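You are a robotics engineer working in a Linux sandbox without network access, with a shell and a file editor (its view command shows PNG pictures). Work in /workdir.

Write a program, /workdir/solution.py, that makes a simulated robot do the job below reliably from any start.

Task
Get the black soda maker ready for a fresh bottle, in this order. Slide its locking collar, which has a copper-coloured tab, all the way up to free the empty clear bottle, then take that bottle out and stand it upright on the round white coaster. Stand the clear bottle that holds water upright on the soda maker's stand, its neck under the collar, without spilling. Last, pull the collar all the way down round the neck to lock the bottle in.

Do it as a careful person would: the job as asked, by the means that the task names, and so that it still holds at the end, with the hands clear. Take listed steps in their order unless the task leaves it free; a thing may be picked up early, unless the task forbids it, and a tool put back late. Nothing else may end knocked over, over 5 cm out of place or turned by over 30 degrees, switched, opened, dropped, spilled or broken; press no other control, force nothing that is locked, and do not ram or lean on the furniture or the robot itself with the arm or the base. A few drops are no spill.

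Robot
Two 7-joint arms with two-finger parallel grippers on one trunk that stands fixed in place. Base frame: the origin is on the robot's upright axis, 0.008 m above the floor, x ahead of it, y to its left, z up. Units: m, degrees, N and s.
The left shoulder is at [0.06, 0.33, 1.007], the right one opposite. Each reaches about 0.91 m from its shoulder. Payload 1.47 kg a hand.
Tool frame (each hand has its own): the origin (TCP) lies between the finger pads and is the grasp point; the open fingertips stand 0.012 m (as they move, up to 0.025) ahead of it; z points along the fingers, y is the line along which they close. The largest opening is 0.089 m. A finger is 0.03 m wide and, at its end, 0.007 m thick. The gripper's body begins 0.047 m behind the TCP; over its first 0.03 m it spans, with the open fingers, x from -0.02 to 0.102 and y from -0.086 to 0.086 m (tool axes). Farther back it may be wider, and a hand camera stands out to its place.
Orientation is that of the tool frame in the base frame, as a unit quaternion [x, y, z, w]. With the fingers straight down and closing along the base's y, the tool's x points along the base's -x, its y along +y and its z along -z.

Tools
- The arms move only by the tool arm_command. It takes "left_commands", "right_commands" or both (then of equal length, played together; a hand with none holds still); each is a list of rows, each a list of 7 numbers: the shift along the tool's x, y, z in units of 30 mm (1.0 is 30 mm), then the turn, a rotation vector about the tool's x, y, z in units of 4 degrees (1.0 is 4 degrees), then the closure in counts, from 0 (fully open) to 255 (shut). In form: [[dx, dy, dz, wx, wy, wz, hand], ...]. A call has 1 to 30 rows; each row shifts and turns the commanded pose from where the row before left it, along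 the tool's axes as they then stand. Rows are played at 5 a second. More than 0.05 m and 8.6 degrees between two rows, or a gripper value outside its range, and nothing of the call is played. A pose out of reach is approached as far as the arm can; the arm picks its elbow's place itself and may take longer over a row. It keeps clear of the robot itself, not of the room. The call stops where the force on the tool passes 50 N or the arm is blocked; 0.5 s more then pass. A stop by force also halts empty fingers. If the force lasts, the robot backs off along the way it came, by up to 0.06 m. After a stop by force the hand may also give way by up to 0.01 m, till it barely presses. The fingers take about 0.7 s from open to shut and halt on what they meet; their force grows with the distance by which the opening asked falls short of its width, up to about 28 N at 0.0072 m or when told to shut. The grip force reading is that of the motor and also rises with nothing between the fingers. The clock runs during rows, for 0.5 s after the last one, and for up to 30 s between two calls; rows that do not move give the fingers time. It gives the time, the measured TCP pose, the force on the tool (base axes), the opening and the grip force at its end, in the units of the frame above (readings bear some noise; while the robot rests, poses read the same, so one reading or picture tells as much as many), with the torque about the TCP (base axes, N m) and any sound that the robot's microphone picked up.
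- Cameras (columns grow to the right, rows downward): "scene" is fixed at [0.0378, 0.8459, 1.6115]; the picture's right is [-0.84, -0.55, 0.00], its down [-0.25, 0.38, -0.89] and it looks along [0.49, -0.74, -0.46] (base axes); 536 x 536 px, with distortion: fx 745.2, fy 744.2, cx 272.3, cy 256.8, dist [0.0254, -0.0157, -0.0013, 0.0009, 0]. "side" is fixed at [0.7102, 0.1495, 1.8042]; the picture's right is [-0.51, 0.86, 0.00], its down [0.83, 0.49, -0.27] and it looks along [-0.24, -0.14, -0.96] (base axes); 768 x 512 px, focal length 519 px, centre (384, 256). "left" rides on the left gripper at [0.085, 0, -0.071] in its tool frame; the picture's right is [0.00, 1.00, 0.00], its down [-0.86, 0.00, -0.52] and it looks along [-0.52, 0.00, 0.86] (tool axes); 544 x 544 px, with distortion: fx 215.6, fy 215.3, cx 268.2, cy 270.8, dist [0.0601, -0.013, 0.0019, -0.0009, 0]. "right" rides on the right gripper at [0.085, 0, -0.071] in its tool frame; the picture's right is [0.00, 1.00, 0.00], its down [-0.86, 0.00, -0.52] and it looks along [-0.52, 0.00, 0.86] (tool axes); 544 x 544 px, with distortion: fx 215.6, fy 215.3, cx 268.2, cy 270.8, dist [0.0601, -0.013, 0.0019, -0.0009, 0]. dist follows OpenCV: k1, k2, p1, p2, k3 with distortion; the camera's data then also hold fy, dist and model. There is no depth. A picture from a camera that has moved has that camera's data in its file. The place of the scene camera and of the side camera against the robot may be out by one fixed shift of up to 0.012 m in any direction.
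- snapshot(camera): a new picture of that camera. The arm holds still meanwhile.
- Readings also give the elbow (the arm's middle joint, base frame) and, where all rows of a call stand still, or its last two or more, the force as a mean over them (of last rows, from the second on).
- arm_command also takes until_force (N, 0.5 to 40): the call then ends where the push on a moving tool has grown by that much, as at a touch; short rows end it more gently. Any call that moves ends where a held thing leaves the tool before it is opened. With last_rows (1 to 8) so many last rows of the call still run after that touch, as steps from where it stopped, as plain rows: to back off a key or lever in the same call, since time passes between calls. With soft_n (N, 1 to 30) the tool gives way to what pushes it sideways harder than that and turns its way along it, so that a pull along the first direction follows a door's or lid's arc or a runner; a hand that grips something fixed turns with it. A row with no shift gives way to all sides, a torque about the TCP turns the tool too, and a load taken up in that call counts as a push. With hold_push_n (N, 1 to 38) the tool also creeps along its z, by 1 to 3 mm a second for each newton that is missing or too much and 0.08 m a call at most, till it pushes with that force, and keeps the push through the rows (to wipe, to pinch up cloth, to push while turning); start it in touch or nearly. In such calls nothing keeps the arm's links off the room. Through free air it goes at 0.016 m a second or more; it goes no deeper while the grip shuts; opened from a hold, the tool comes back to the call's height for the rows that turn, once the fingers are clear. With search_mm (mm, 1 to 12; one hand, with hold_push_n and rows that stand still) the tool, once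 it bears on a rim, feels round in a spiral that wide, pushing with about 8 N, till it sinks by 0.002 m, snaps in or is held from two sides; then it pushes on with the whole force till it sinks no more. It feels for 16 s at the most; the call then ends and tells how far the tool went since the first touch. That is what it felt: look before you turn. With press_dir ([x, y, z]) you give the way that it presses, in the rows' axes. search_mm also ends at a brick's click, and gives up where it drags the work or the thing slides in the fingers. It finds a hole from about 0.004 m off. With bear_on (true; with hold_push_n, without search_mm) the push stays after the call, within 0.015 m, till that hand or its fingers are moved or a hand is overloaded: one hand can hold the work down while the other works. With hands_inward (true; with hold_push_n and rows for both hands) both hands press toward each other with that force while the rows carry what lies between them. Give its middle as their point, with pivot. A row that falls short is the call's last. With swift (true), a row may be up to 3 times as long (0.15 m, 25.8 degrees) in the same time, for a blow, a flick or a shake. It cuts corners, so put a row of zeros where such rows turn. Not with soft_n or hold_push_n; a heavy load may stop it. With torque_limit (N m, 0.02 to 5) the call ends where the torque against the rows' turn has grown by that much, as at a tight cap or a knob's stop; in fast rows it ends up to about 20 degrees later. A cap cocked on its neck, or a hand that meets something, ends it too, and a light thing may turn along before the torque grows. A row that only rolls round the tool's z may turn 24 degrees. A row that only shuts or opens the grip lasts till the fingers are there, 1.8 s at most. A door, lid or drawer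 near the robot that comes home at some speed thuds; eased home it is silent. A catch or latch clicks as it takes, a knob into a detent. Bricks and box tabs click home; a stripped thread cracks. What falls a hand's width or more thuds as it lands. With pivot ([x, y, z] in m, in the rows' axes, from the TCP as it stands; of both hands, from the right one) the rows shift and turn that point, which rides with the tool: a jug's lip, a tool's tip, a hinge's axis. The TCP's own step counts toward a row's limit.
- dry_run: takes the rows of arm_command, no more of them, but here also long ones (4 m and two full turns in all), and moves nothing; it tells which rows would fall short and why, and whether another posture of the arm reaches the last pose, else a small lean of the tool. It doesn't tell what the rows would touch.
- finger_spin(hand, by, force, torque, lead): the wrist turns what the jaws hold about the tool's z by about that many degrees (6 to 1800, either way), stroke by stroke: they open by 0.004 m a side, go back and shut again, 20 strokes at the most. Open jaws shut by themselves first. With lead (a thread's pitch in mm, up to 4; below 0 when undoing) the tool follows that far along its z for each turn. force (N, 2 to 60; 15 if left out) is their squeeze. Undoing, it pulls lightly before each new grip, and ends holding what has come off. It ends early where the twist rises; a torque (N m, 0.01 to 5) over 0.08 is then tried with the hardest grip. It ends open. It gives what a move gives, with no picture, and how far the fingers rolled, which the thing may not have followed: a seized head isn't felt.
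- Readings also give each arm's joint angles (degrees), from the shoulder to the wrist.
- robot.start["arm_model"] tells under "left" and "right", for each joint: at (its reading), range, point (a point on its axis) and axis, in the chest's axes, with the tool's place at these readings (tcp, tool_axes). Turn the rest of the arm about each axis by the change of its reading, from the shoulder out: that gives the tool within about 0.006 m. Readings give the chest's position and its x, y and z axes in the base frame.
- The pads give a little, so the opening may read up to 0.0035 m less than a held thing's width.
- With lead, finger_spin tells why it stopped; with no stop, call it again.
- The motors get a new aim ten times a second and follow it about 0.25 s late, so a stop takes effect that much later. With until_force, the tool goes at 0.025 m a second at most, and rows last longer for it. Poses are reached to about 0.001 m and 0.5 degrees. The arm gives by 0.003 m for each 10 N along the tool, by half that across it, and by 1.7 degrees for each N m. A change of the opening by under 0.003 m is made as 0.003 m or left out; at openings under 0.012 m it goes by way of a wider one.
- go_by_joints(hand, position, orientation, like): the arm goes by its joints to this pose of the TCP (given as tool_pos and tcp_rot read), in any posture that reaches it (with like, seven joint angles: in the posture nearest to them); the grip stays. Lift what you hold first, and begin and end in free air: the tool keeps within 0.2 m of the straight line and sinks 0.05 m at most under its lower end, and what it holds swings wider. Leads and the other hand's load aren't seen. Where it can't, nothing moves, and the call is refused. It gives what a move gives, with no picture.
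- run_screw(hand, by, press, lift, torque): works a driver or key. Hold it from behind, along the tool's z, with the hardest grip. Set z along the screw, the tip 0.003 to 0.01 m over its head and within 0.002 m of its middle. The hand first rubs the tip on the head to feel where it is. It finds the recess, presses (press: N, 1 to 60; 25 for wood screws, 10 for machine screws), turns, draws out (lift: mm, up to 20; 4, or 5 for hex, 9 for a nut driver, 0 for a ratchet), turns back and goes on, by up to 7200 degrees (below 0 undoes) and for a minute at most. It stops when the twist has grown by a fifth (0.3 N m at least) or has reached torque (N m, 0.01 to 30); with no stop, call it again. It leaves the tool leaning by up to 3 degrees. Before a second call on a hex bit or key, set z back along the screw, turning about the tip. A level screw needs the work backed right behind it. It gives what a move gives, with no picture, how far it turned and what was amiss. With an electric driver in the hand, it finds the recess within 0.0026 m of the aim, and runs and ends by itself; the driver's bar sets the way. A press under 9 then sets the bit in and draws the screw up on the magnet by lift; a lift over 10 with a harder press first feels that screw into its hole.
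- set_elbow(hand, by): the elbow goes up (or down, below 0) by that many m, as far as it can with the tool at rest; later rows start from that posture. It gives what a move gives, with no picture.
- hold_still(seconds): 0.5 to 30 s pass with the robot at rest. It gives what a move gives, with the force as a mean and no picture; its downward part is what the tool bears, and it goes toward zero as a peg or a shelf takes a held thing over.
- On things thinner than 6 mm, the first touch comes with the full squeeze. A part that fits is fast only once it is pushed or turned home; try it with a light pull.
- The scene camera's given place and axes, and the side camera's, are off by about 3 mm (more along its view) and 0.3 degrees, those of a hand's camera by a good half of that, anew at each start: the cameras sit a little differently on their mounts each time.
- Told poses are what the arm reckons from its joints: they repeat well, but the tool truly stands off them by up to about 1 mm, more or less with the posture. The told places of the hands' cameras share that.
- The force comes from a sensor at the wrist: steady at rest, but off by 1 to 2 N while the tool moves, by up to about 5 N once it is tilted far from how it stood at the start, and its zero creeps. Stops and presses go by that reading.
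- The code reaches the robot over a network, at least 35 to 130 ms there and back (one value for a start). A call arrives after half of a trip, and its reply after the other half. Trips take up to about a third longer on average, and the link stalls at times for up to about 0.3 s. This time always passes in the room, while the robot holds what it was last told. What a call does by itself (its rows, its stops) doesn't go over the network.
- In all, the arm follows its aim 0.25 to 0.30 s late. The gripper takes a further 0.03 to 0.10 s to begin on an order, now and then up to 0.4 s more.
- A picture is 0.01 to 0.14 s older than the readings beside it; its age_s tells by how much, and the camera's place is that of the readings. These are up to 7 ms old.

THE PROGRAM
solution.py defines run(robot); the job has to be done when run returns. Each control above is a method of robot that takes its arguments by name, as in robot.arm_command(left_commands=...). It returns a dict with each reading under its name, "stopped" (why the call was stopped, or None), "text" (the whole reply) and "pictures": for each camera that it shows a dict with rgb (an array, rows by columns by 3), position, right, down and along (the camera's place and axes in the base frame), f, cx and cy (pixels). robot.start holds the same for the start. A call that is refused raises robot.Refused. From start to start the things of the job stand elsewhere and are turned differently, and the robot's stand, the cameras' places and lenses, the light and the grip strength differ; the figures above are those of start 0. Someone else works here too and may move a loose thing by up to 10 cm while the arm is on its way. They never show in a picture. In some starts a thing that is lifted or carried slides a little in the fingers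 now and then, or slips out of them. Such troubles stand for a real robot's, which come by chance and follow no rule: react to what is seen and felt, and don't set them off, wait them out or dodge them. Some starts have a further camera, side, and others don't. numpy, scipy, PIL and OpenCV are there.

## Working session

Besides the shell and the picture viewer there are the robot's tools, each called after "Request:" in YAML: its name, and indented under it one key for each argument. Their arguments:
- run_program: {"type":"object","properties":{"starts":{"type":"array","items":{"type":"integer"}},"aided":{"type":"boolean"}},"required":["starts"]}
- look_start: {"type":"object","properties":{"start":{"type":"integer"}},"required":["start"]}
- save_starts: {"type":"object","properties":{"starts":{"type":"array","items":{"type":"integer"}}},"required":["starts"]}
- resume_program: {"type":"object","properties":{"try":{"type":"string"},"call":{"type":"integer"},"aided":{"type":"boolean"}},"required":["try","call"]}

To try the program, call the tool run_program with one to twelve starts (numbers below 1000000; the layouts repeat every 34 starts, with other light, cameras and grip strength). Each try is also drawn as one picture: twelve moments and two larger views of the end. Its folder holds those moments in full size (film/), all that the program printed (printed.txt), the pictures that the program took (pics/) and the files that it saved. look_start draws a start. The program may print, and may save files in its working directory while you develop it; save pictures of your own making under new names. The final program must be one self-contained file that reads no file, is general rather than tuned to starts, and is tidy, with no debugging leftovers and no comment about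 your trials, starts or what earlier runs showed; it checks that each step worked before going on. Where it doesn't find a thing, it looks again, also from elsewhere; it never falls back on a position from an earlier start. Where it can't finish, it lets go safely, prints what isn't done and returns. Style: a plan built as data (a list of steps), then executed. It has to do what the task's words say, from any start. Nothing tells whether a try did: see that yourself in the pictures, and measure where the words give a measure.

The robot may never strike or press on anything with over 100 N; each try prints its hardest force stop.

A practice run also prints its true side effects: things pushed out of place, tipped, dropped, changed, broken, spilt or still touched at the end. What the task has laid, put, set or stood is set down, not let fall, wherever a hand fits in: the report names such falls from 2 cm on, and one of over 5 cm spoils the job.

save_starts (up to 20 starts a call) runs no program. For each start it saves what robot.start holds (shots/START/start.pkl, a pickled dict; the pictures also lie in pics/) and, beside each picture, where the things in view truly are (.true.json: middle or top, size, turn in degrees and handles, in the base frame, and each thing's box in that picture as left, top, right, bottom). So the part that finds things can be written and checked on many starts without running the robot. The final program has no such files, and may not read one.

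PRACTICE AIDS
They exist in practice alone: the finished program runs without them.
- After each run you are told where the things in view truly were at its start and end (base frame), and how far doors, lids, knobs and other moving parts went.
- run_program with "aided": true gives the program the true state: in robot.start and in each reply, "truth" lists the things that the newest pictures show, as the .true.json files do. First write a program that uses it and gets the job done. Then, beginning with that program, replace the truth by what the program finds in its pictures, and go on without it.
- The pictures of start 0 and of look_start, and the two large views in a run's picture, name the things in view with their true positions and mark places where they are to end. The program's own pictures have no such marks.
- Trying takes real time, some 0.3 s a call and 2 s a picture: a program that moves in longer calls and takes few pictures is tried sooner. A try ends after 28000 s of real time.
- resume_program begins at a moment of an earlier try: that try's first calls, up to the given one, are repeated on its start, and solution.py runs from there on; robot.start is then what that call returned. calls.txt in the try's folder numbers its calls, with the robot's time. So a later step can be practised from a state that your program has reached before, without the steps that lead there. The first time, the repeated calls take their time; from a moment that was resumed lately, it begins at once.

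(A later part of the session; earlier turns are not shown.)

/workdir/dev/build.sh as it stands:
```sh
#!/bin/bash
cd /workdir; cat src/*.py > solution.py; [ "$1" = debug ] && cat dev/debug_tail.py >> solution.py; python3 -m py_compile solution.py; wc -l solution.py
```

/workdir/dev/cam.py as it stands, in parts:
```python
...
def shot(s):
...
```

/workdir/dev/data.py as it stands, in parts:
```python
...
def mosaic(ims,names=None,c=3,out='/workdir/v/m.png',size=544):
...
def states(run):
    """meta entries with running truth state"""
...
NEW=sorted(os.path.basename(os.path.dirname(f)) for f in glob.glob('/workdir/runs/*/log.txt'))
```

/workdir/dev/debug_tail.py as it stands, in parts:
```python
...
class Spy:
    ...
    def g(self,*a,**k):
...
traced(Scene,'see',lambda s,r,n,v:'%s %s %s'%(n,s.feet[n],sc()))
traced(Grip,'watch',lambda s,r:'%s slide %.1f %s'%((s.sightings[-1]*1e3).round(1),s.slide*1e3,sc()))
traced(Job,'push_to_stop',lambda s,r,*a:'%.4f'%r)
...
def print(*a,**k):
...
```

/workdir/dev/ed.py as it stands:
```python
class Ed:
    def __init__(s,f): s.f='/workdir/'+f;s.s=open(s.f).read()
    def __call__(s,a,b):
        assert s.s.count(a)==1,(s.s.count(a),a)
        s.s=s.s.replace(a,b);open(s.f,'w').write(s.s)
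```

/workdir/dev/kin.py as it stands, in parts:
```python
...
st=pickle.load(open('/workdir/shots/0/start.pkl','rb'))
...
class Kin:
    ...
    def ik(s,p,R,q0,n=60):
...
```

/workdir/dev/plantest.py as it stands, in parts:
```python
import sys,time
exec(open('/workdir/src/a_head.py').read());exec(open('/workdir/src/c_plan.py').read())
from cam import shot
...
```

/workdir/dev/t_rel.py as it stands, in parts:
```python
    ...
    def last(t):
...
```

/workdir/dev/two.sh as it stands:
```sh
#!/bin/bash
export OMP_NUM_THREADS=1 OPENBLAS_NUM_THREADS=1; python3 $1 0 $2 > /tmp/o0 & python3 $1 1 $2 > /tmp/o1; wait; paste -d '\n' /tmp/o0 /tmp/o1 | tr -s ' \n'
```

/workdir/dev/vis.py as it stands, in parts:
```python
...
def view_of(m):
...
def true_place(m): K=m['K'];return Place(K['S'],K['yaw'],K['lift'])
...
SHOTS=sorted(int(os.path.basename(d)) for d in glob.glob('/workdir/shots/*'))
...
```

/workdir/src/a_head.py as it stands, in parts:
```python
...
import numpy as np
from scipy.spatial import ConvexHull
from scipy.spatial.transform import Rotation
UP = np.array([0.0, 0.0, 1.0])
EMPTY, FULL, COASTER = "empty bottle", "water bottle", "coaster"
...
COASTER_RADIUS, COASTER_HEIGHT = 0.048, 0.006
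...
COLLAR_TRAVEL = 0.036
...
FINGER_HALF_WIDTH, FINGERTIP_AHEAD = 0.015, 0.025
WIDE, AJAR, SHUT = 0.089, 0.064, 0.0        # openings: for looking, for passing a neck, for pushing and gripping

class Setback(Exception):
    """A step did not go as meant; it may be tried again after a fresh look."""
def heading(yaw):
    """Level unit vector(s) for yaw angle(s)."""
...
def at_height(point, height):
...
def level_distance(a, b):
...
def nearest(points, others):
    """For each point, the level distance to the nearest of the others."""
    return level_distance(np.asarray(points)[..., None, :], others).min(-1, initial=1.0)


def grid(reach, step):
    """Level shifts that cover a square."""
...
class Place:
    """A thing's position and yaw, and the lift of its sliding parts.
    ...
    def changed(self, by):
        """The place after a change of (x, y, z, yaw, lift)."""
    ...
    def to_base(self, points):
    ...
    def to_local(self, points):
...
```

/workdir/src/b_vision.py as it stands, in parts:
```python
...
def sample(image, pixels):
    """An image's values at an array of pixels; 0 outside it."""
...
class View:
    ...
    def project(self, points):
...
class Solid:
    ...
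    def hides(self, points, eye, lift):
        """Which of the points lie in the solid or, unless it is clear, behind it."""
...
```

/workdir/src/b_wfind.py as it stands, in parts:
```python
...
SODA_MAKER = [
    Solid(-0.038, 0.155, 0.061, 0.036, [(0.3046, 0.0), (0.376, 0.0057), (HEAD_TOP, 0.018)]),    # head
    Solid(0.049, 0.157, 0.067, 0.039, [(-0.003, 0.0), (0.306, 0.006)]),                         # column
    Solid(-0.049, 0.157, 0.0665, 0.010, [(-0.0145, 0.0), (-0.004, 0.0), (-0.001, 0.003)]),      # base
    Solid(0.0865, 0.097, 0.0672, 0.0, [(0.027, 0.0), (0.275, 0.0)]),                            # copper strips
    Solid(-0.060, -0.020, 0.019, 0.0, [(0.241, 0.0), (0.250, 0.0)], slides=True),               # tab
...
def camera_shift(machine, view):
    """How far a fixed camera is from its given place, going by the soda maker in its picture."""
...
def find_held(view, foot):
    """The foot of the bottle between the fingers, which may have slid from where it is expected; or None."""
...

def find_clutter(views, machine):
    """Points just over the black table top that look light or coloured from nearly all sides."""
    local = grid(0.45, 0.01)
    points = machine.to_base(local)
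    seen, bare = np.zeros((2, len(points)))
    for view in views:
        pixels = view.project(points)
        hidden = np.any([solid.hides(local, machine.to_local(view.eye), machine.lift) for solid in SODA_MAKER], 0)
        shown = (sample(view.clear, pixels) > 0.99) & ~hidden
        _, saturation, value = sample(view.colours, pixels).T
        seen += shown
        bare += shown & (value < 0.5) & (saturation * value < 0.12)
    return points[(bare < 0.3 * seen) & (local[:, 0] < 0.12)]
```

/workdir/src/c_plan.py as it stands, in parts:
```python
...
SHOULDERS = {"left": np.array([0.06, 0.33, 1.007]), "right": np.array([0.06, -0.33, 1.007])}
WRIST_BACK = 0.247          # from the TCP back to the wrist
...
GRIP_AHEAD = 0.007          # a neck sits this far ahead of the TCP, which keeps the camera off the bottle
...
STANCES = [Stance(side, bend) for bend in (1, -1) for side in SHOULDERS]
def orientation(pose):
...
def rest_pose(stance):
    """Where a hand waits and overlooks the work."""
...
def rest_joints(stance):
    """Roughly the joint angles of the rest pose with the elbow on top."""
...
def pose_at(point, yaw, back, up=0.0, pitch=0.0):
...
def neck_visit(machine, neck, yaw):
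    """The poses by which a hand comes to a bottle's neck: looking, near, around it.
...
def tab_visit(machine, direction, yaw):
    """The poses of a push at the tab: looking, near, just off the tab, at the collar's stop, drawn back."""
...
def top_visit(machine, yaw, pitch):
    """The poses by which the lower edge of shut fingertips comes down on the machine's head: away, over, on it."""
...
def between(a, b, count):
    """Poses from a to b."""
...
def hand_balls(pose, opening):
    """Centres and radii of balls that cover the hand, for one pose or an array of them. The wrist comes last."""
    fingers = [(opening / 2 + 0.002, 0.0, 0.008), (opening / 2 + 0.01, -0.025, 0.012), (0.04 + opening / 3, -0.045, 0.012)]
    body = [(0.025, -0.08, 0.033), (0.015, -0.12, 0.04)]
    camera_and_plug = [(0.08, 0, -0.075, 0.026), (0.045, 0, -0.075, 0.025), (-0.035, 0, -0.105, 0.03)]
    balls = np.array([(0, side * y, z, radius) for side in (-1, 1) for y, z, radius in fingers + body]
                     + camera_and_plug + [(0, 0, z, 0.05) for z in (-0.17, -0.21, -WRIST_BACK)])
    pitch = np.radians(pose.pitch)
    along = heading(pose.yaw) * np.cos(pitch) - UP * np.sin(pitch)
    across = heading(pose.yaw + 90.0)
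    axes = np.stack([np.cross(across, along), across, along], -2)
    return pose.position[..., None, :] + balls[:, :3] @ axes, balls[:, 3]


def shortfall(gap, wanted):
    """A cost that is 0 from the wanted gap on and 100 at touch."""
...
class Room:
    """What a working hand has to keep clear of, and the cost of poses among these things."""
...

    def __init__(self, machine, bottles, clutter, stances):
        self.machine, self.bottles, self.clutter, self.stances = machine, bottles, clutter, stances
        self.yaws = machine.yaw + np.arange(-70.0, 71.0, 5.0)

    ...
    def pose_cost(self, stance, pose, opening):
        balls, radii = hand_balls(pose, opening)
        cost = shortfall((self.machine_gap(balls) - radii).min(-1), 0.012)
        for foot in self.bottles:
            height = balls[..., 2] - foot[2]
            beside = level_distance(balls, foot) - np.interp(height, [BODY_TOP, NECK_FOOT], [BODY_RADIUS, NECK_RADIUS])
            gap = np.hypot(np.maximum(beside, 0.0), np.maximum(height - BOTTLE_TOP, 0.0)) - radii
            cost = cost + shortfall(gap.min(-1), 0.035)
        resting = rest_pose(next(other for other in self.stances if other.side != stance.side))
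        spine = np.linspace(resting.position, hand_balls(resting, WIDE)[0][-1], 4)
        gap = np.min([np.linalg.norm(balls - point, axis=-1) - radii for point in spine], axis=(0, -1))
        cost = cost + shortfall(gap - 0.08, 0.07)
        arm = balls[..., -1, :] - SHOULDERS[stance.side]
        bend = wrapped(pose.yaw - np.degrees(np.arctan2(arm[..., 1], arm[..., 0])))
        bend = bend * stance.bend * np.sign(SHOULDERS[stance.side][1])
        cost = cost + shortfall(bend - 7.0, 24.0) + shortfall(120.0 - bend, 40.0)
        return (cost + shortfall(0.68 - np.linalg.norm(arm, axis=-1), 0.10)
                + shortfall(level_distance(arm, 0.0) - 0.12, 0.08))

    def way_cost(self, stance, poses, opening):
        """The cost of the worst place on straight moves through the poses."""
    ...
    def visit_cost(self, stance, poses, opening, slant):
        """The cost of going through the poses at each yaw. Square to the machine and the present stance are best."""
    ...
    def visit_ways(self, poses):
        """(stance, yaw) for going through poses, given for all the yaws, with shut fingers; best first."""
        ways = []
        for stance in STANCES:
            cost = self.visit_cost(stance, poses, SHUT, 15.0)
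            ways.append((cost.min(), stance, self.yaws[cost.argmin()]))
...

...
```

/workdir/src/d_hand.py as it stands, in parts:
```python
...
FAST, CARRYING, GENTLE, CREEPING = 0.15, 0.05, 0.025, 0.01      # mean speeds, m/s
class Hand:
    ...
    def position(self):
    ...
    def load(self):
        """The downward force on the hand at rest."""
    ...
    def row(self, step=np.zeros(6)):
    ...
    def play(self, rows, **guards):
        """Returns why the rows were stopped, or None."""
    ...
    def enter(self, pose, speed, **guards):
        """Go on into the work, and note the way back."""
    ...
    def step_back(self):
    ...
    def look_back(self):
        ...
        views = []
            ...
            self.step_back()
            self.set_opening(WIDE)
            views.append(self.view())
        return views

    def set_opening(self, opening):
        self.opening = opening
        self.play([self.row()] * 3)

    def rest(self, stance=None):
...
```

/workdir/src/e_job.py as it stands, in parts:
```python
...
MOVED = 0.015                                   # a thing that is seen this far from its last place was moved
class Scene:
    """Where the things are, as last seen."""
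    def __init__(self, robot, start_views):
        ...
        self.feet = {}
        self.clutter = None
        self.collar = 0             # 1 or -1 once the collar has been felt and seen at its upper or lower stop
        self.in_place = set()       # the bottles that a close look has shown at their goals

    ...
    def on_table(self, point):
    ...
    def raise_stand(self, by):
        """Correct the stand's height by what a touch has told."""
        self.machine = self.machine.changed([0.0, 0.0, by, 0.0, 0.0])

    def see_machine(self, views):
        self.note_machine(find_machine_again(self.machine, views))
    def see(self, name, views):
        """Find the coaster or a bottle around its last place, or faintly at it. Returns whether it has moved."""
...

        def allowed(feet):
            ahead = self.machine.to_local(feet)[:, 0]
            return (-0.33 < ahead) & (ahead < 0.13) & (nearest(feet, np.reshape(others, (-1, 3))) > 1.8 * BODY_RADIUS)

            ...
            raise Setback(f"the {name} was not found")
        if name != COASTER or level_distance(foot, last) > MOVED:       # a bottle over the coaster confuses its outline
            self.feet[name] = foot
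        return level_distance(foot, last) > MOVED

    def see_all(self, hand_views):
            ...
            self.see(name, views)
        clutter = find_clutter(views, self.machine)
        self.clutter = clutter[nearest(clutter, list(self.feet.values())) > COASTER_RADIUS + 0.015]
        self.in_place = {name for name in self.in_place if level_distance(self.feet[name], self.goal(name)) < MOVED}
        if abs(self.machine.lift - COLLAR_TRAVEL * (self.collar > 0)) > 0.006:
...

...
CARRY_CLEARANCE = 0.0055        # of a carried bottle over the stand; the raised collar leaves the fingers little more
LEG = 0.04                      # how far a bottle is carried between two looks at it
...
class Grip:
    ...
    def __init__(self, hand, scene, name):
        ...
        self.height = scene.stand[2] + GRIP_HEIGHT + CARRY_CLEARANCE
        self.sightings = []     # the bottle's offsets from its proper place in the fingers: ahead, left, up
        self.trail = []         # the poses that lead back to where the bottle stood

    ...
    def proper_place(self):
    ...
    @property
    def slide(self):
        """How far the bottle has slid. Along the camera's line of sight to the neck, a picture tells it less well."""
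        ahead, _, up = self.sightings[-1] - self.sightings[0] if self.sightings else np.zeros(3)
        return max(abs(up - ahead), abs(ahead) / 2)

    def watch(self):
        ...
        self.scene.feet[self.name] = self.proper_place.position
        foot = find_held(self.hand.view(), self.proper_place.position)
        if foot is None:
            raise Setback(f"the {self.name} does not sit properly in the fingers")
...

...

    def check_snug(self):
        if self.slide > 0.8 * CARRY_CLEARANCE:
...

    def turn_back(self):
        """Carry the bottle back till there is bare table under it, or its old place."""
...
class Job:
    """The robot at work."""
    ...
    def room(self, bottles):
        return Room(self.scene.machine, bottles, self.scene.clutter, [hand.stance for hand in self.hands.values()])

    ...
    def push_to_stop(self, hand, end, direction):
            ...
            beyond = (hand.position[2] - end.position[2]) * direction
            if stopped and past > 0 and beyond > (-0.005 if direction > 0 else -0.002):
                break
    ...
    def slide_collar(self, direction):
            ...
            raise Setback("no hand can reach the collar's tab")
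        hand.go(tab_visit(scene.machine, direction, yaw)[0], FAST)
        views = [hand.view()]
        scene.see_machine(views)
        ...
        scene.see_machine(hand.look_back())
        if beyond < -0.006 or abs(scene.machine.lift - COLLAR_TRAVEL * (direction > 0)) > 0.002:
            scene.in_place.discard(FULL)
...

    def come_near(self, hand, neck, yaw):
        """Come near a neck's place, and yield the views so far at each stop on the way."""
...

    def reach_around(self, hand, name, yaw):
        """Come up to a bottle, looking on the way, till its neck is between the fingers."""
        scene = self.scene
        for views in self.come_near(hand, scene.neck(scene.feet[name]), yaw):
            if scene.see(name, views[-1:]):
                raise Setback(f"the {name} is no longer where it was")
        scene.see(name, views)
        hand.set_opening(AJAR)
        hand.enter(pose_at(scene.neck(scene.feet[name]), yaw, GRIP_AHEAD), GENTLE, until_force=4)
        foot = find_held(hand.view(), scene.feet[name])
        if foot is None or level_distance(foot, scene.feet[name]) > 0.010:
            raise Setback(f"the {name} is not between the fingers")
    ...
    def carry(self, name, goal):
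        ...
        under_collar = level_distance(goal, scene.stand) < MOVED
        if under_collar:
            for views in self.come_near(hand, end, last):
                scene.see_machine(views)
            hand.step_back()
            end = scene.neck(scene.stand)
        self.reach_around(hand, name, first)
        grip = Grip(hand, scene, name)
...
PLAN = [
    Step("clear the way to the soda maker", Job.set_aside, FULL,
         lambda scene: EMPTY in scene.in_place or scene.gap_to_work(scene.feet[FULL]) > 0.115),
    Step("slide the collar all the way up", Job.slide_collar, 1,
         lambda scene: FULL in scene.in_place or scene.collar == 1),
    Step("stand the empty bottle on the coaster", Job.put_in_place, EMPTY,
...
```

```bash
cd /workdir && grep -h '= push_to' runs/009*/log.txt runs/011*/log.txt | awk '{printf "%s ", $3*1000}'; echo; python3 - <<'EOF'
import sys;sys.path.insert(0,'dev')
from ed import Ed
r=Ed('src/e_job.py')
r('''        if under_collar:
            for views in self.come_near(hand, end, last):
                scene.see_machine(views)
            hand.step_back()
            end = scene.neck(scene.stand)
''','')
i=r.s.index("    def come_near(");j=r.s.index("        hand.enter(pose_at(scene.neck(scene.feet[name]), yaw, GRIP_AHEAD)")
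r(r.s[i:j],'''    def reach_around(self, hand, name, yaw):
        """Come up to a bottle, looking on the way, till its neck is between the fingers."""
        scene, views = self.scene, []
        hand.opening = AJAR
        for stage, go in enumerate((hand.go, hand.enter)):
            go(neck_visit(scene.machine, scene.neck(scene.feet[name]), yaw)[stage], FAST)
            views.append(hand.view())
            if scene.see(name, views[-1:]):
                raise Setback(f"the {name} is no longer where it was")
        scene.see(name, views)
''')
i=r.s.index("    def check_snug(");j=r.s.index("    def turn_back(")
r(r.s[i:j],'''    def shift(self, pose):
        self.hand.go(pose, GENTLE, until_force=5)
        self.watch()

    def check_snug(self):
        """What lies behind the clear bottle can feign a slide, so a second look is taken from the pose before."""
        if self.has_slid and self.trail:
            self.shift(self.trail.pop())
        if self.has_slid:
            raise Setback(f"the {self.name} slid in the fingers")

    def bring(self, point, yaw, snugly=False):
        """Carry the bottle over the point.

        snugly: only as long as it doesn't slide, and steering by the soda maker in the same pictures as the bottle,
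        so that the camera's own error drops out.
        """
        hand, scene = self.hand, self.scene
        for legs in range(int(level_distance(point, self.proper_place.position) / LEG) + 1, 0, -1):
            if snugly:
                self.check_snug()
                if level_distance(self.proper_place.position, scene.stand) < 0.13:
                    scene.see_machine(self.views[-3:])
            offset = np.median(self.sightings, 0) * (1.0 if snugly else [0.6, 0.0, 0.0])
            neck = Place(point + scene.stand - self.first_stand, yaw).to_base(-offset)
            self.trail.append(hand.pose)
            self.shift(between(hand.pose, pose_at(at_height(neck, self.height), yaw, GRIP_AHEAD), legs + 1)[1])

''')
r('''    def slide(self):
        """How far the bottle has slid. Along the camera's line of sight to the neck, a picture tells it less well."""
        ahead, _, up = self.sightings[-1] - self.sightings[0] if self.sightings else np.zeros(3)
        return max(abs(up - ahead), abs(ahead) / 2)
''','''    def has_slid(self):
        """Along the camera's line of sight to the neck, ahead and up, a picture tells this less well."""
        ahead, _, up = self.sightings[-1] - self.sightings[0]
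        return max(abs(up - ahead), abs(ahead) / 2) > 0.8 * CARRY_CLEARANCE
''')
r('''        foot = find_held(self.hand.view(), self.proper_place.position)
''','''        self.views = self.views[-2:] + [self.hand.view()]
        foot = find_held(self.views[-1], self.proper_place.position)
''')
r("scene.see_machine(self.views[-3:])","scene.see_machine(self.views)")
r('''        self.sightings = []  ''','''        self.first_stand = scene.stand
        self.views = []
        self.sightings = []  ''')
r('''        if name != COASTER or level_distance(foot, last) > MOVED:       # a bottle over the coaster confuses its outline
            self.feet[name] = foot
        return level_distance(foot, last) > MOVED
''','''        moved = level_distance(foot, last) > MOVED
        covered = name == COASTER and level_distance(foot, self.feet[EMPTY]) < 0.1      # that blurs its outline
        if moved or not covered:
            self.feet[name] = foot
        return moved
''')
r('''        self.machine = self.machine.changed([0.0, 0.0, by, 0.0, 0.0])
''','''        self.machine = self.machine.changed([0.0, 0.0, by, 0.0, 0.0])
        self.shifts = dict.fromkeys(self.shifts)
''')
r("if beyond < -0.006 or abs(scene.machine.lift - COLLAR_TRAVEL * (direction > 0)) > 0.002:","if beyond < -0.004 or (COLLAR_TRAVEL * (direction > 0) - scene.machine.lift) * direction > 0.0025:")
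r("beyond > (-0.005 if direction > 0 else -0.002)","beyond > (-0.003 if direction > 0 else -0.002)")
r('''        hand.go(tab_visit(scene.machine, direction, yaw)[0], FAST)
''','''        hand.opening = AJAR
        hand.go(tab_visit(scene.machine, direction, yaw)[0], FAST)
''')
r=Ed('src/d_hand.py')
r("            self.set_opening(WIDE)\n","            self.set_opening(AJAR)\n")
r('''        self.opening = opening
        self.play([self.row()] * 3)
''','''        if opening != self.opening:
            self.opening = opening
            self.play([self.row()] * 3)
''')
r=Ed('src/c_plan.py')
r('''with shut fingers; best first."""''','''with shut fingers; best first.

        The fingers may be ajar at the second pose and the last, for looking.
        """''')
r("cost = self.visit_cost(stance, poses, SHUT, 15.0)","cost = np.maximum(self.visit_cost(stance, poses, SHUT, 15.0), self.way_cost(stance, [poses[1], poses[-1]], AJAR))")
r=Ed('src/a_head.py')
r("openings: for looking, for passing a neck,","openings: at rest, for coming near,")
r=Ed('dev/debug_tail.py')
r("s.slide*1e3,","(lambda d:d[0]-d[2])(s.sightings[-1]-s.sightings[0])*1e3,")
EOF
cat > dev/e8.py <<'EOF'
import sys;sys.path.insert(0,'/workdir/dev')
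from vis import *
def carve(views,machine,h):
    local = grid(0.55, 0.01)+h*UP
    points = machine.to_base(local)
    seen, bare = np.zeros((2, len(points)))
    for view in views:
        pixels = view.project(points)
        hidden = np.any([solid.hides(local, machine.to_local(view.eye), machine.lift) for solid in SODA_MAKER], 0)
        shown = (sample(view.clear, pixels) > 0.99) & ~hidden
        _, saturation, value = sample(view.colours, pixels).T
        seen += shown
        bare += shown & (value < 0.5) & (saturation * value < 0.12)
    n=int(len(local)**.5+.5)
    return ((bare < 0.3 * seen)&(local[:,0]<.12)).reshape(n,n),seen.reshape(n,n)
ims=[];names=[]
for r in [r for r in NEW if r[:3]=='011']+['010_start109','010_start110']:
    S=states(r);V=[view_of(m) for m in S if m['tag']!='start'][:4];V=list({v.m['cam']:v for v in V}.values());T=true_place(S[0])
    for v in V:
        if v not in hand(V):v.eye+=camera_shift(T,v)
    L=[carve(V,T,h)[0] for h in(0,.05,.1)];im=np.zeros(L[0].shape+(3,),np.uint8);im[carve(V,T,0)[1]==0]=(0,0,90);im[L[0]]=90;im[L[0]&L[1]]=(0,160,0);im[L[0]&L[1]&L[2]]=(255,0,0);im[55,55]=im[55-16,55+38]=255
    ims.append(cv2.resize(im[::-1,::-1],None,fx=3,fy=3,interpolation=0));names.append(r[-3:]+' %d'%len(V))
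mosaic(ims,names,c=4,size=333)
EOF
python3 dev/e8.py
```

```text
-3.6 -0.8 -1.8 -0.5 -0.2 -0.5 0.2 0.3 -1.1 -1.2 0.1 -0.3 -0.4 -0.2 -0.7 -1.2 -0.3 -2.3 -1 -0.6 -0.4 -0.3 -0.4 -0.8 
```

View /workdir/v/m.png

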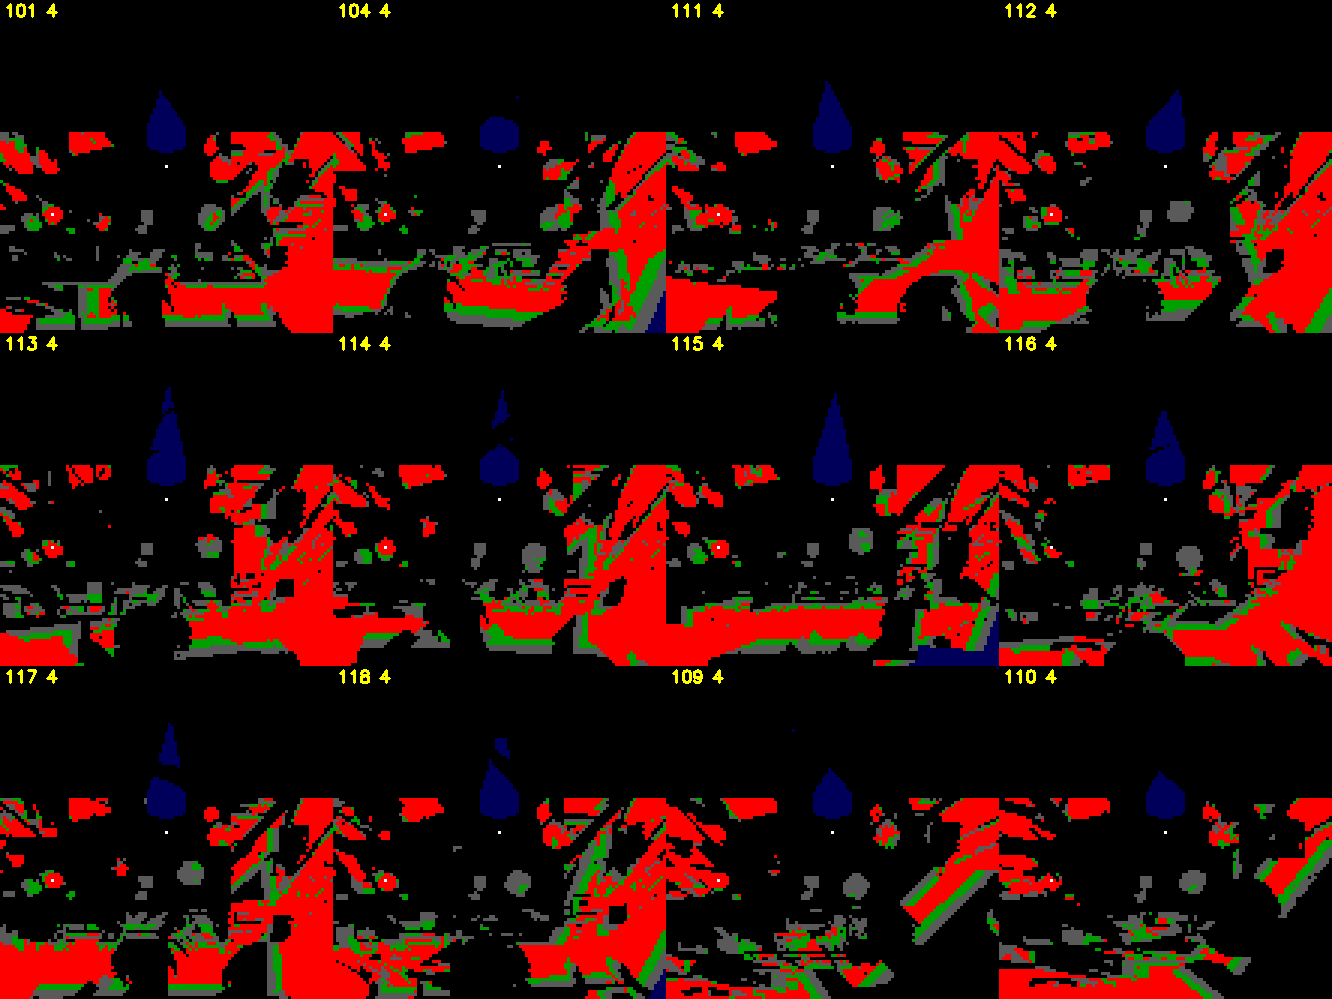

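```bash
cd /workdir && python3 - <<'EOF'
import sys;sys.path.insert(0,'dev')
from ed import Ed
r=Ed('src/a_head.py')
r("from scipy.spatial import ConvexHull","from scipy.spatial import ConvexHull, cKDTree")
r("    return level_distance(np.asarray(points)[..., None, :], others).min(-1, initial=1.0)","    return np.minimum(cKDTree(np.reshape(others, (-1, 3))[:, :2]).query(np.asarray(points)[..., :2])[0], 1.0)")
r=Ed('src/b_wfind.py')
r(r.s[r.s.index("def find_clutter"):],'''def looks_light(views, machine, local):
    """Which points, given in the machine's axes, look light or coloured from nearly all sides."""
    seen, dark = np.zeros((2, len(local)))
    for view in views:
        pixels = view.project(machine.to_base(local))
        hidden = np.any([solid.hides(local, machine.to_local(view.eye), machine.lift) for solid in SODA_MAKER], 0)
        shown = (sample(view.clear, pixels) > 0.99) & ~hidden
        _, saturation, value = sample(view.colours, pixels).T
        seen += shown
        dark += shown & (value < 0.5) & (saturation * value < 0.12)
    return dark < 0.3 * seen


def find_clutter(views, machine):
    """Points of the black table top where something lies or stands, and those of them where it is tall."""
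    local = grid(0.55, 0.01)
    low = local[looks_light(views, machine, local) & (local[:, 0] < 0.12)]
    tall = low
    for height in (0.05, 0.10):
        tall = tall[looks_light(views, machine, tall + height * UP)] if len(tall) else tall
    return machine.to_base(low), machine.to_base(tall)
''')
r=Ed('src/c_plan.py')
r('''    def __init__(self, machine, bottles, clutter, stances):
        self.machine, self.bottles, self.clutter, self.stances = machine, bottles, clutter, stances
''','''    def __init__(self, machine, bottles, clutter, tall_clutter, stances):
        self.machine, self.bottles, self.stances = machine, bottles, stances
        self.clutter, self.tall_clutter = clutter, tall_clutter
''')
r('''    """Centres and radii of balls that cover the hand, for one pose or an array of them. The wrist comes last."""''','''    """Centres and radii of balls that cover the hand, from camera to wrist, for one pose or an array of them."""''')
r('''    balls = np.array([(0, side * y, z, radius) for side in (-1, 1) for y, z, radius in fingers + body]
                     + camera_and_plug + [(0, 0, z, 0.05) for z in (-0.17, -0.21, -WRIST_BACK)])''','''    balls = np.array(camera_and_plug + [(0, side * y, z, radius) for side in (-1, 1) for y, z, radius in fingers + body]
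                     + [(0, 0, z, 0.05) for z in (-0.17, -0.21, -WRIST_BACK)])''')
r('''        resting = rest_pose(next(''','''        camera = balls[..., 0, :]
        over = np.maximum(camera[..., 2] - self.machine.position[2] - 0.17, 0.0)
        cost = cost + np.minimum(shortfall(np.hypot(nearest(camera, self.tall_clutter), over) - radii[0], 0.035), 12.0)
        resting = rest_pose(next(''')
r=Ed('src/e_job.py')
r('''        clutter = find_clutter(views, self.machine)
        self.clutter = clutter[nearest(clutter, list(self.feet.values())) > COASTER_RADIUS + 0.015]
''','''        self.clutter, self.tall_clutter = (points[nearest(points, list(self.feet.values())) > COASTER_RADIUS + 0.015]
                                           for points in find_clutter(views, self.machine))
''')
r("        self.clutter = None\n","        self.clutter = self.tall_clutter = None\n")
r("nearest(feet, np.reshape(others, (-1, 3)))","nearest(feet, others)")
r('''        return Room(self.scene.machine, bottles, self.scene.clutter, [hand.stance for hand in self.hands.values()])''','''        stances = [hand.stance for hand in self.hands.values()]
        return Room(self.scene.machine, bottles, self.scene.clutter, self.scene.tall_clutter, stances)''')
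EOF
dev/build.sh debug
```

```text
1275 solution.py
```

Request:
save_starts:
  starts: [119,120,121,122,123,124,125,126,127,128,129,130,131,132,133,134,135,136,137,138]

```text
shots/119: start.pkl, pics/000_scene.true.json, pics/000_right.true.json, pics/000_left.true.json, pics/000_side.true.json
shots/120: start.pkl, pics/000_scene.true.json, pics/000_right.true.json, pics/000_left.true.json, pics/000_side.true.json
shots/121: start.pkl, pics/000_scene.true.json, pics/000_right.true.json, pics/000_left.true.json, pics/000_side.true.json
shots/122: start.pkl, pics/000_scene.true.json, pics/000_right.true.json, pics/000_left.true.json, pics/000_side.true.json
shots/123: start.pkl, pics/000_scene.true.json, pics/000_right.true.json, pics/000_left.true.json, pics/000_side.true.json
shots/124: start.pkl, pics/000_scene.true.json, pics/000_right.true.json, pics/000_left.true.json, pics/000_side.true.json
shots/125: start.pkl, pics/000_scene.true.json, pics/000_right.true.json, pics/000_left.true.json, pics/000_side.true.json
shots/126: start.pkl, pics/000_scene.true.json, pics/000_right.true.json, pics/000_left.true.json, pics/000_side.true.json
shots/127: start.pkl, pics/000_scene.true.json, pics/000_right.true.json, pics/000_left.true.json, pics/000_side.true.json
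shots/128: start.pkl, pics/000_scene.true.json, pics/000_right.true.json, pics/000_left.true.json, pics/000_side.true.json
shots/129: start.pkl, pics/000_scene.true.json, pics/000_right.true.json, pics/000_left.true.json, pics/000_side.true.json
shots/130: start.pkl, pics/000_scene.true.json, pics/000_right.true.json, pics/000_left.true.json, pics/000_side.true.json
shots/131: start.pkl, pics/000_scene.true.json, pics/000_right.true.json, pics/000_left.true.json, pics/000_side.true.json
shots/132: start.pkl, pics/000_scene.true.json, pics/000_right.true.json, pics/000_left.true.json, pics/000_side.true.json
shots/133: start.pkl, pics/000_scene.true.json, pics/000_right.true.json, pics/000_left.true.json, pics/000_side.true.json
shots/134: start.pkl, pics/000_scene.true.json, pics/000_right.true.json, pics/000_left.true.json, pics/000_side.true.json
shots/135: start.pkl, pics/000_scene.true.json, pics/000_right.true.json, pics/000_left.true.json, pics/000_side.true.json
shots/136: start.pkl, pics/000_scene.true.json, pics/000_right.true.json, pics/000_left.true.json, pics/000_side.true.json
shots/137: start.pkl, pics/000_scene.true.json, pics/000_right.true.json, pics/000_left.true.json, pics/000_side.true.json
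shots/138: start.pkl, pics/000_scene.true.json, pics/000_right.true.json, pics/000_left.true.json, pics/000_side.true.json
```

```bash
cd /workdir && cat > dev/layouts.py <<'EOF'
import sys;sys.path.insert(0,'/workdir/dev')
from vis import *
from cam import shot
L={}
for s in SHOTS:
    try:_,T=shot(s)
    except Exception as e:print(s,e);continue
    L[s]=(T['S'],T['yaw'],T['b'],T['co'])
for r in NEW:
    try:K=states(r)[0]['K'];L[int(r.split('start')[1])]=(K['S'],K['yaw'],K['full'],K['co'])
    except Exception:pass
pickle.dump(L,open('/tmp/layouts.pkl','wb'))
np.set_printoptions(precision=3)
print(len(L))
for s,(S,y,b,c) in sorted(L.items()):
    if abs(y)>9:print(s,s%34,S,round(y),Place(S,y).to_local([0,0,0])[:2])
A=np.array([[*S,y] for S,y,_,_ in L.values() if abs(y)<=9]);print(A.min(0),A.max(0))
print(' '.join('%d:(%d,%d|%d,%d)'%(s,*(100*Place(S,y).to_local(b)[:2]).round(),*(100*Place(S,y).to_local(c)[:2]).round()) for s,(S,y,b,c) in sorted(L.items()) if s<34))
EOF
python3 dev/layouts.py; sed -n 1,40p dev/kin.py
```

```text
75
7 7 [ 0.715 -0.112  0.796] -46 [-0.577 -0.437]
23 23 [ 0.659 -0.077  0.788] -42 [-0.541 -0.384]
109 7 [ 0.715 -0.112  0.794] -46 [-0.577 -0.437]
110 8 [ 0.709 -0.067  0.79 ] -52 [-0.489 -0.517]
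[ 0.717 -0.151  0.78  -7.   ] [0.818 0.099 0.8   6.   ]
0:(-4,22|-14,-13) 1:(-14,23|-18,-17) 2:(-13,28|-17,-18) 3:(-10,23|-18,-19) 4:(-10,25|-17,-13) 5:(-9,27|-16,-17) 6:(-7,17|-17,-18) 7:(-11,19|-17,-8) 8:(-3,18|-16,-9) 9:(-18,21|-17,-17) 10:(-4,28|-14,-5) 11:(-7,21|-15,-15) 12:(-9,24|-18,-11) 13:(-16,18|-13,-10) 14:(-19,23|-19,-9) 15:(-12,15|-13,-8) 16:(-3,15|-16,-6) 17:(-4,14|-14,-7) 18:(-19,19|-17,-13) 19:(-14,-1|-15,-16) 20:(-4,16|-19,-10) 21:(-3,18|-12,-15) 22:(-9,24|-14,-17) 23:(-4,19|-13,-13) 24:(-5,30|-12,-2) 25:(-5,19|-14,-17) 26:(-6,24|-14,-16) 27:(-3,28|-14,-12) 28:(-4,25|-18,-12) 29:(-11,29|-12,-9) 30:(-12,26|-19,-15) 31:(-8,22|-17,-8) 32:(-13,23|-13,-13) 33:(-18,21|-16,-15)
import numpy as np, pickle
from scipy.spatial.transform import Rotation as Rot
from scipy.optimize import least_squares
st=pickle.load(open('/workdir/shots/0/start.pkl','rb'))
CH=np.array(st['chest position'])
def rod(a,t):
    K=np.array([[0,-a[2],a[1]],[a[2],0,-a[0]],[-a[1],a[0],0]])
    return np.eye(3)+np.sin(t)*K+(1-np.cos(t))*K@K
class Kin:
    def __init__(s,side):
        m=st['arm_model'][side]
        s.at=np.array(m['at']);s.rng=np.array(m['range']);s.pt=np.array(m['point']);s.ax=np.array(m['axis']);s.ax/=np.linalg.norm(s.ax,axis=1)[:,None]
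        s.tcp=np.array(m['tcp']);s.R0=Rot.from_matrix(np.array(m['tool_axes']).T).as_matrix()
    def fk(s,q):
        R=np.eye(3);t=np.zeros(3);pts=[];axs=[]
        for i in range(7):
            pts.append(R@s.pt[i]+t+CH);axs.append(R@s.ax[i])
            Ri=rod(s.ax[i],np.radians(q[i]-s.at[i]))
            t=t+R@(s.pt[i]-Ri@s.pt[i]);R=R@Ri
        return R@s.tcp+t+CH,R@s.R0,np.array(pts),np.array(axs)
    def ik(s,p,R,q0,n=60):
        q=np.array(q0,float)
        for k in range(n):
            pp,RR,pts,axs=s.fk(q)
            e=np.r_[p-pp,0.3*Rot.from_matrix(R@RR.T).as_rotvec()]
            if np.linalg.norm(e)<1e-4:break
            J=np.vstack([np.cross(axs,pp-pts).T,0.3*axs.T])
            dq=J.T@np.linalg.solve(J@J.T+1e-4*np.eye(6),e)
            dq*=min(1,0.3/np.abs(dq).max())
            q=np.clip(q+np.degrees(dq),s.rng[:,0],s.rng[:,1])
        return q,np.linalg.norm(e)
def ori(yaw,pitch=0,roll=0):
    # roll 0: camera below
    return (Rot.from_euler('z',yaw,degrees=True)*Rot.from_euler('y',90+pitch,degrees=True)*Rot.from_euler('z',roll,degrees=True)).as_matrix()
if __name__=='__main__':
    np.set_printoptions(precision=2,suppress=True,linewidth=200)
    for side in('left','right'):
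        K=Kin(side)
        sg=1 if side=='left' else -1
        q=K.at.copy();p,R,_,_=K.fk(q)
```

```bash
cd /workdir && cat > dev/plantest.py <<'EOF'
import sys;sys.path.insert(0,'/workdir/dev')
from vis import *
from kin import Kin
L=pickle.load(open('/tmp/layouts.pkl','rb'))
KI={s:Kin(s) for s in SHOULDERS}
def sim(stance,poses):
    k=KI[stance.side];p=rest_pose(stance);q,e=k.ik(p.position,orientation(p).as_matrix(),rest_joints(stance));em=0
    for a,b in zip([p]+poses,poses):
        for x in between(a,b,5)[1:]:
            q,e=k.ik(x.position,orientation(x).as_matrix(),q);em=max(e,em)
    return em<1e-3
def disc(x,y,r): g=grid(r,.01);return g[level_distance(g,0)<=r]+[x,y,0]
TALL=np.vstack([disc(-.165,.38,.03),disc(.09,.21,.03),disc(.09,.26,.03),disc(.09,.31,.03),disc(.01,.395,.035),disc(-.095,.5,.03),disc(.065,-.145,.02)])
LOW=np.vstack([TALL,disc(-.215,.32,.02),disc(-.165,.067,.022),disc(-.21,.083,.015),disc(-.005,-.18,.035)]+[disc(-.31,y,.02) for y in np.arange(-.3,.5,.04)]+[disc(x,-.29,.02) for x in np.arange(-.3,.1,.04)])
class J(Job):
    def __init__(s,M,b,c):
        s.scene=Scene(type('R',(),dict(start={'pictures':{}})),[]);sc=s.scene;sc.machine=M;sc.feet={EMPTY:M.position,FULL:sc.on_table(b),COASTER:sc.on_table(c)}
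        sc.clutter,sc.tall_clutter=M.to_base(LOW),M.to_base(TALL);s.hands={st.side:type('H',(),dict(stance=st))() for st in STANCES[:2]};s.out=[]
    def hand_for(s,stance,poses):
        s.hands[stance.side].stance=stance;s.poses=poses
        return s.hands[stance.side] if sim(stance,poses) else None
    def note(s,h,*y): s.out.append('%s%+d%s'%(h.stance.side[0],h.stance.bend,[round(a-s.scene.machine.yaw) for a in y]))
    def reach_around(s,h,name,yaw): s.note(h,s.poses[0].yaw,s.poses[-1].yaw);raise StopIteration
    def carry(s,name,goal):
        try:Job.carry(s,name,goal)
        except StopIteration:s.scene.feet[name]=goal
    def check_in_place(s,name,v): s.scene.in_place.add(name)
    def slide_collar(s,d):
        sc=s.scene;room=s.room([sc.feet[n] for n in (EMPTY,FULL) if level_distance(sc.feet[n],sc.stand)>0.05])
        for stance,yaw in room.visit_ways(tab_visit(sc.machine,d,room.yaws)):
            if h:=s.hand_for(stance,tab_visit(sc.machine,d,yaw)):break
        else:raise Setback('tab%d'%d)
        s.note(h,yaw)
        if d>0 and not any(st.side!=stance.side and s.hand_for(st,top_visit(sc.machine,y,p)) for p in(25.,12.) for st,y in room.visit_ways(top_visit(sc.machine,room.yaws,p)[:2])):raise Setback('top')
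        sc.collar=d
def trial(M,b,c):
    j=J(M,b,c)
    for _ in range(9):
        P=[p for p in PLAN if not p.is_done(j.scene)]
        if not P:return None,j.out
        try:getattr(j,P[0].action.__name__)(P[0].argument)
        except Setback as e:
            if 'nearer' not in str(e):return str(e)[:32],j.out
    return 'loop',j.out
if __name__=='__main__':
  mode=sys.argv[2];rng=np.random.default_rng(int(sys.argv[1]));n=0;F=[]
  for s in range(int(sys.argv[1]),34,2):
    S,y,b,c=L[s];M=Place(S,y);bl,cl=M.to_local(b),M.to_local(c);cases=[]
    if mode=='turn':cases=[(M,bl,cl)]+[(Place(*L[t][:2]),bl,cl) for t in(7,23,110)]
    while mode=='move' and len(cases)<4:
        d=heading(rng.uniform(0,360))*rng.uniform(.05,.1);k=len(cases)%2;b2,c2=bl+d*k,cl+d*(1-k);p=b2 if k else c2;r=.04 if k else .048
        if nearest(p,LOW)<r+.005 or p[0]<-.245+r or p[1]<-.24+r or level_distance(b2,c2)<.095 or np.linalg.norm((p-np.clip(p,[-.049,-.067,-1],[.16,.067,1])))<r+.005:continue
        cases.append((M,b2,c2))
    for M,b2,c2 in cases:
        e,out=trial(M,M.to_base(b2),M.to_base(c2));n+=1
        if e:print(s,round(M.yaw),(b2[:2]*100).round(),(c2[:2]*100).round(),e,len(out))
  print('cases',n)
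EOF
time dev/two.sh dev/plantest.py turn; time dev/two.sh dev/plantest.py move
```

```text
24 -46 [-5. 30.] [-12. -2.] no hand can carry the water bott 2
cases 68
24 -52 [-5. 30.] [-12. -2.] no hand can carry the water bott 2
cases 68
cases 68
17 -5 [-4. 14.] [-11. 2.] no hand can carry the water bott 2
cases 68
real	2m21.437s
user	4m10.160s
sys	0m22.930s

real	2m20.923s
user	4m10.925s
sys	0m22.137s
```

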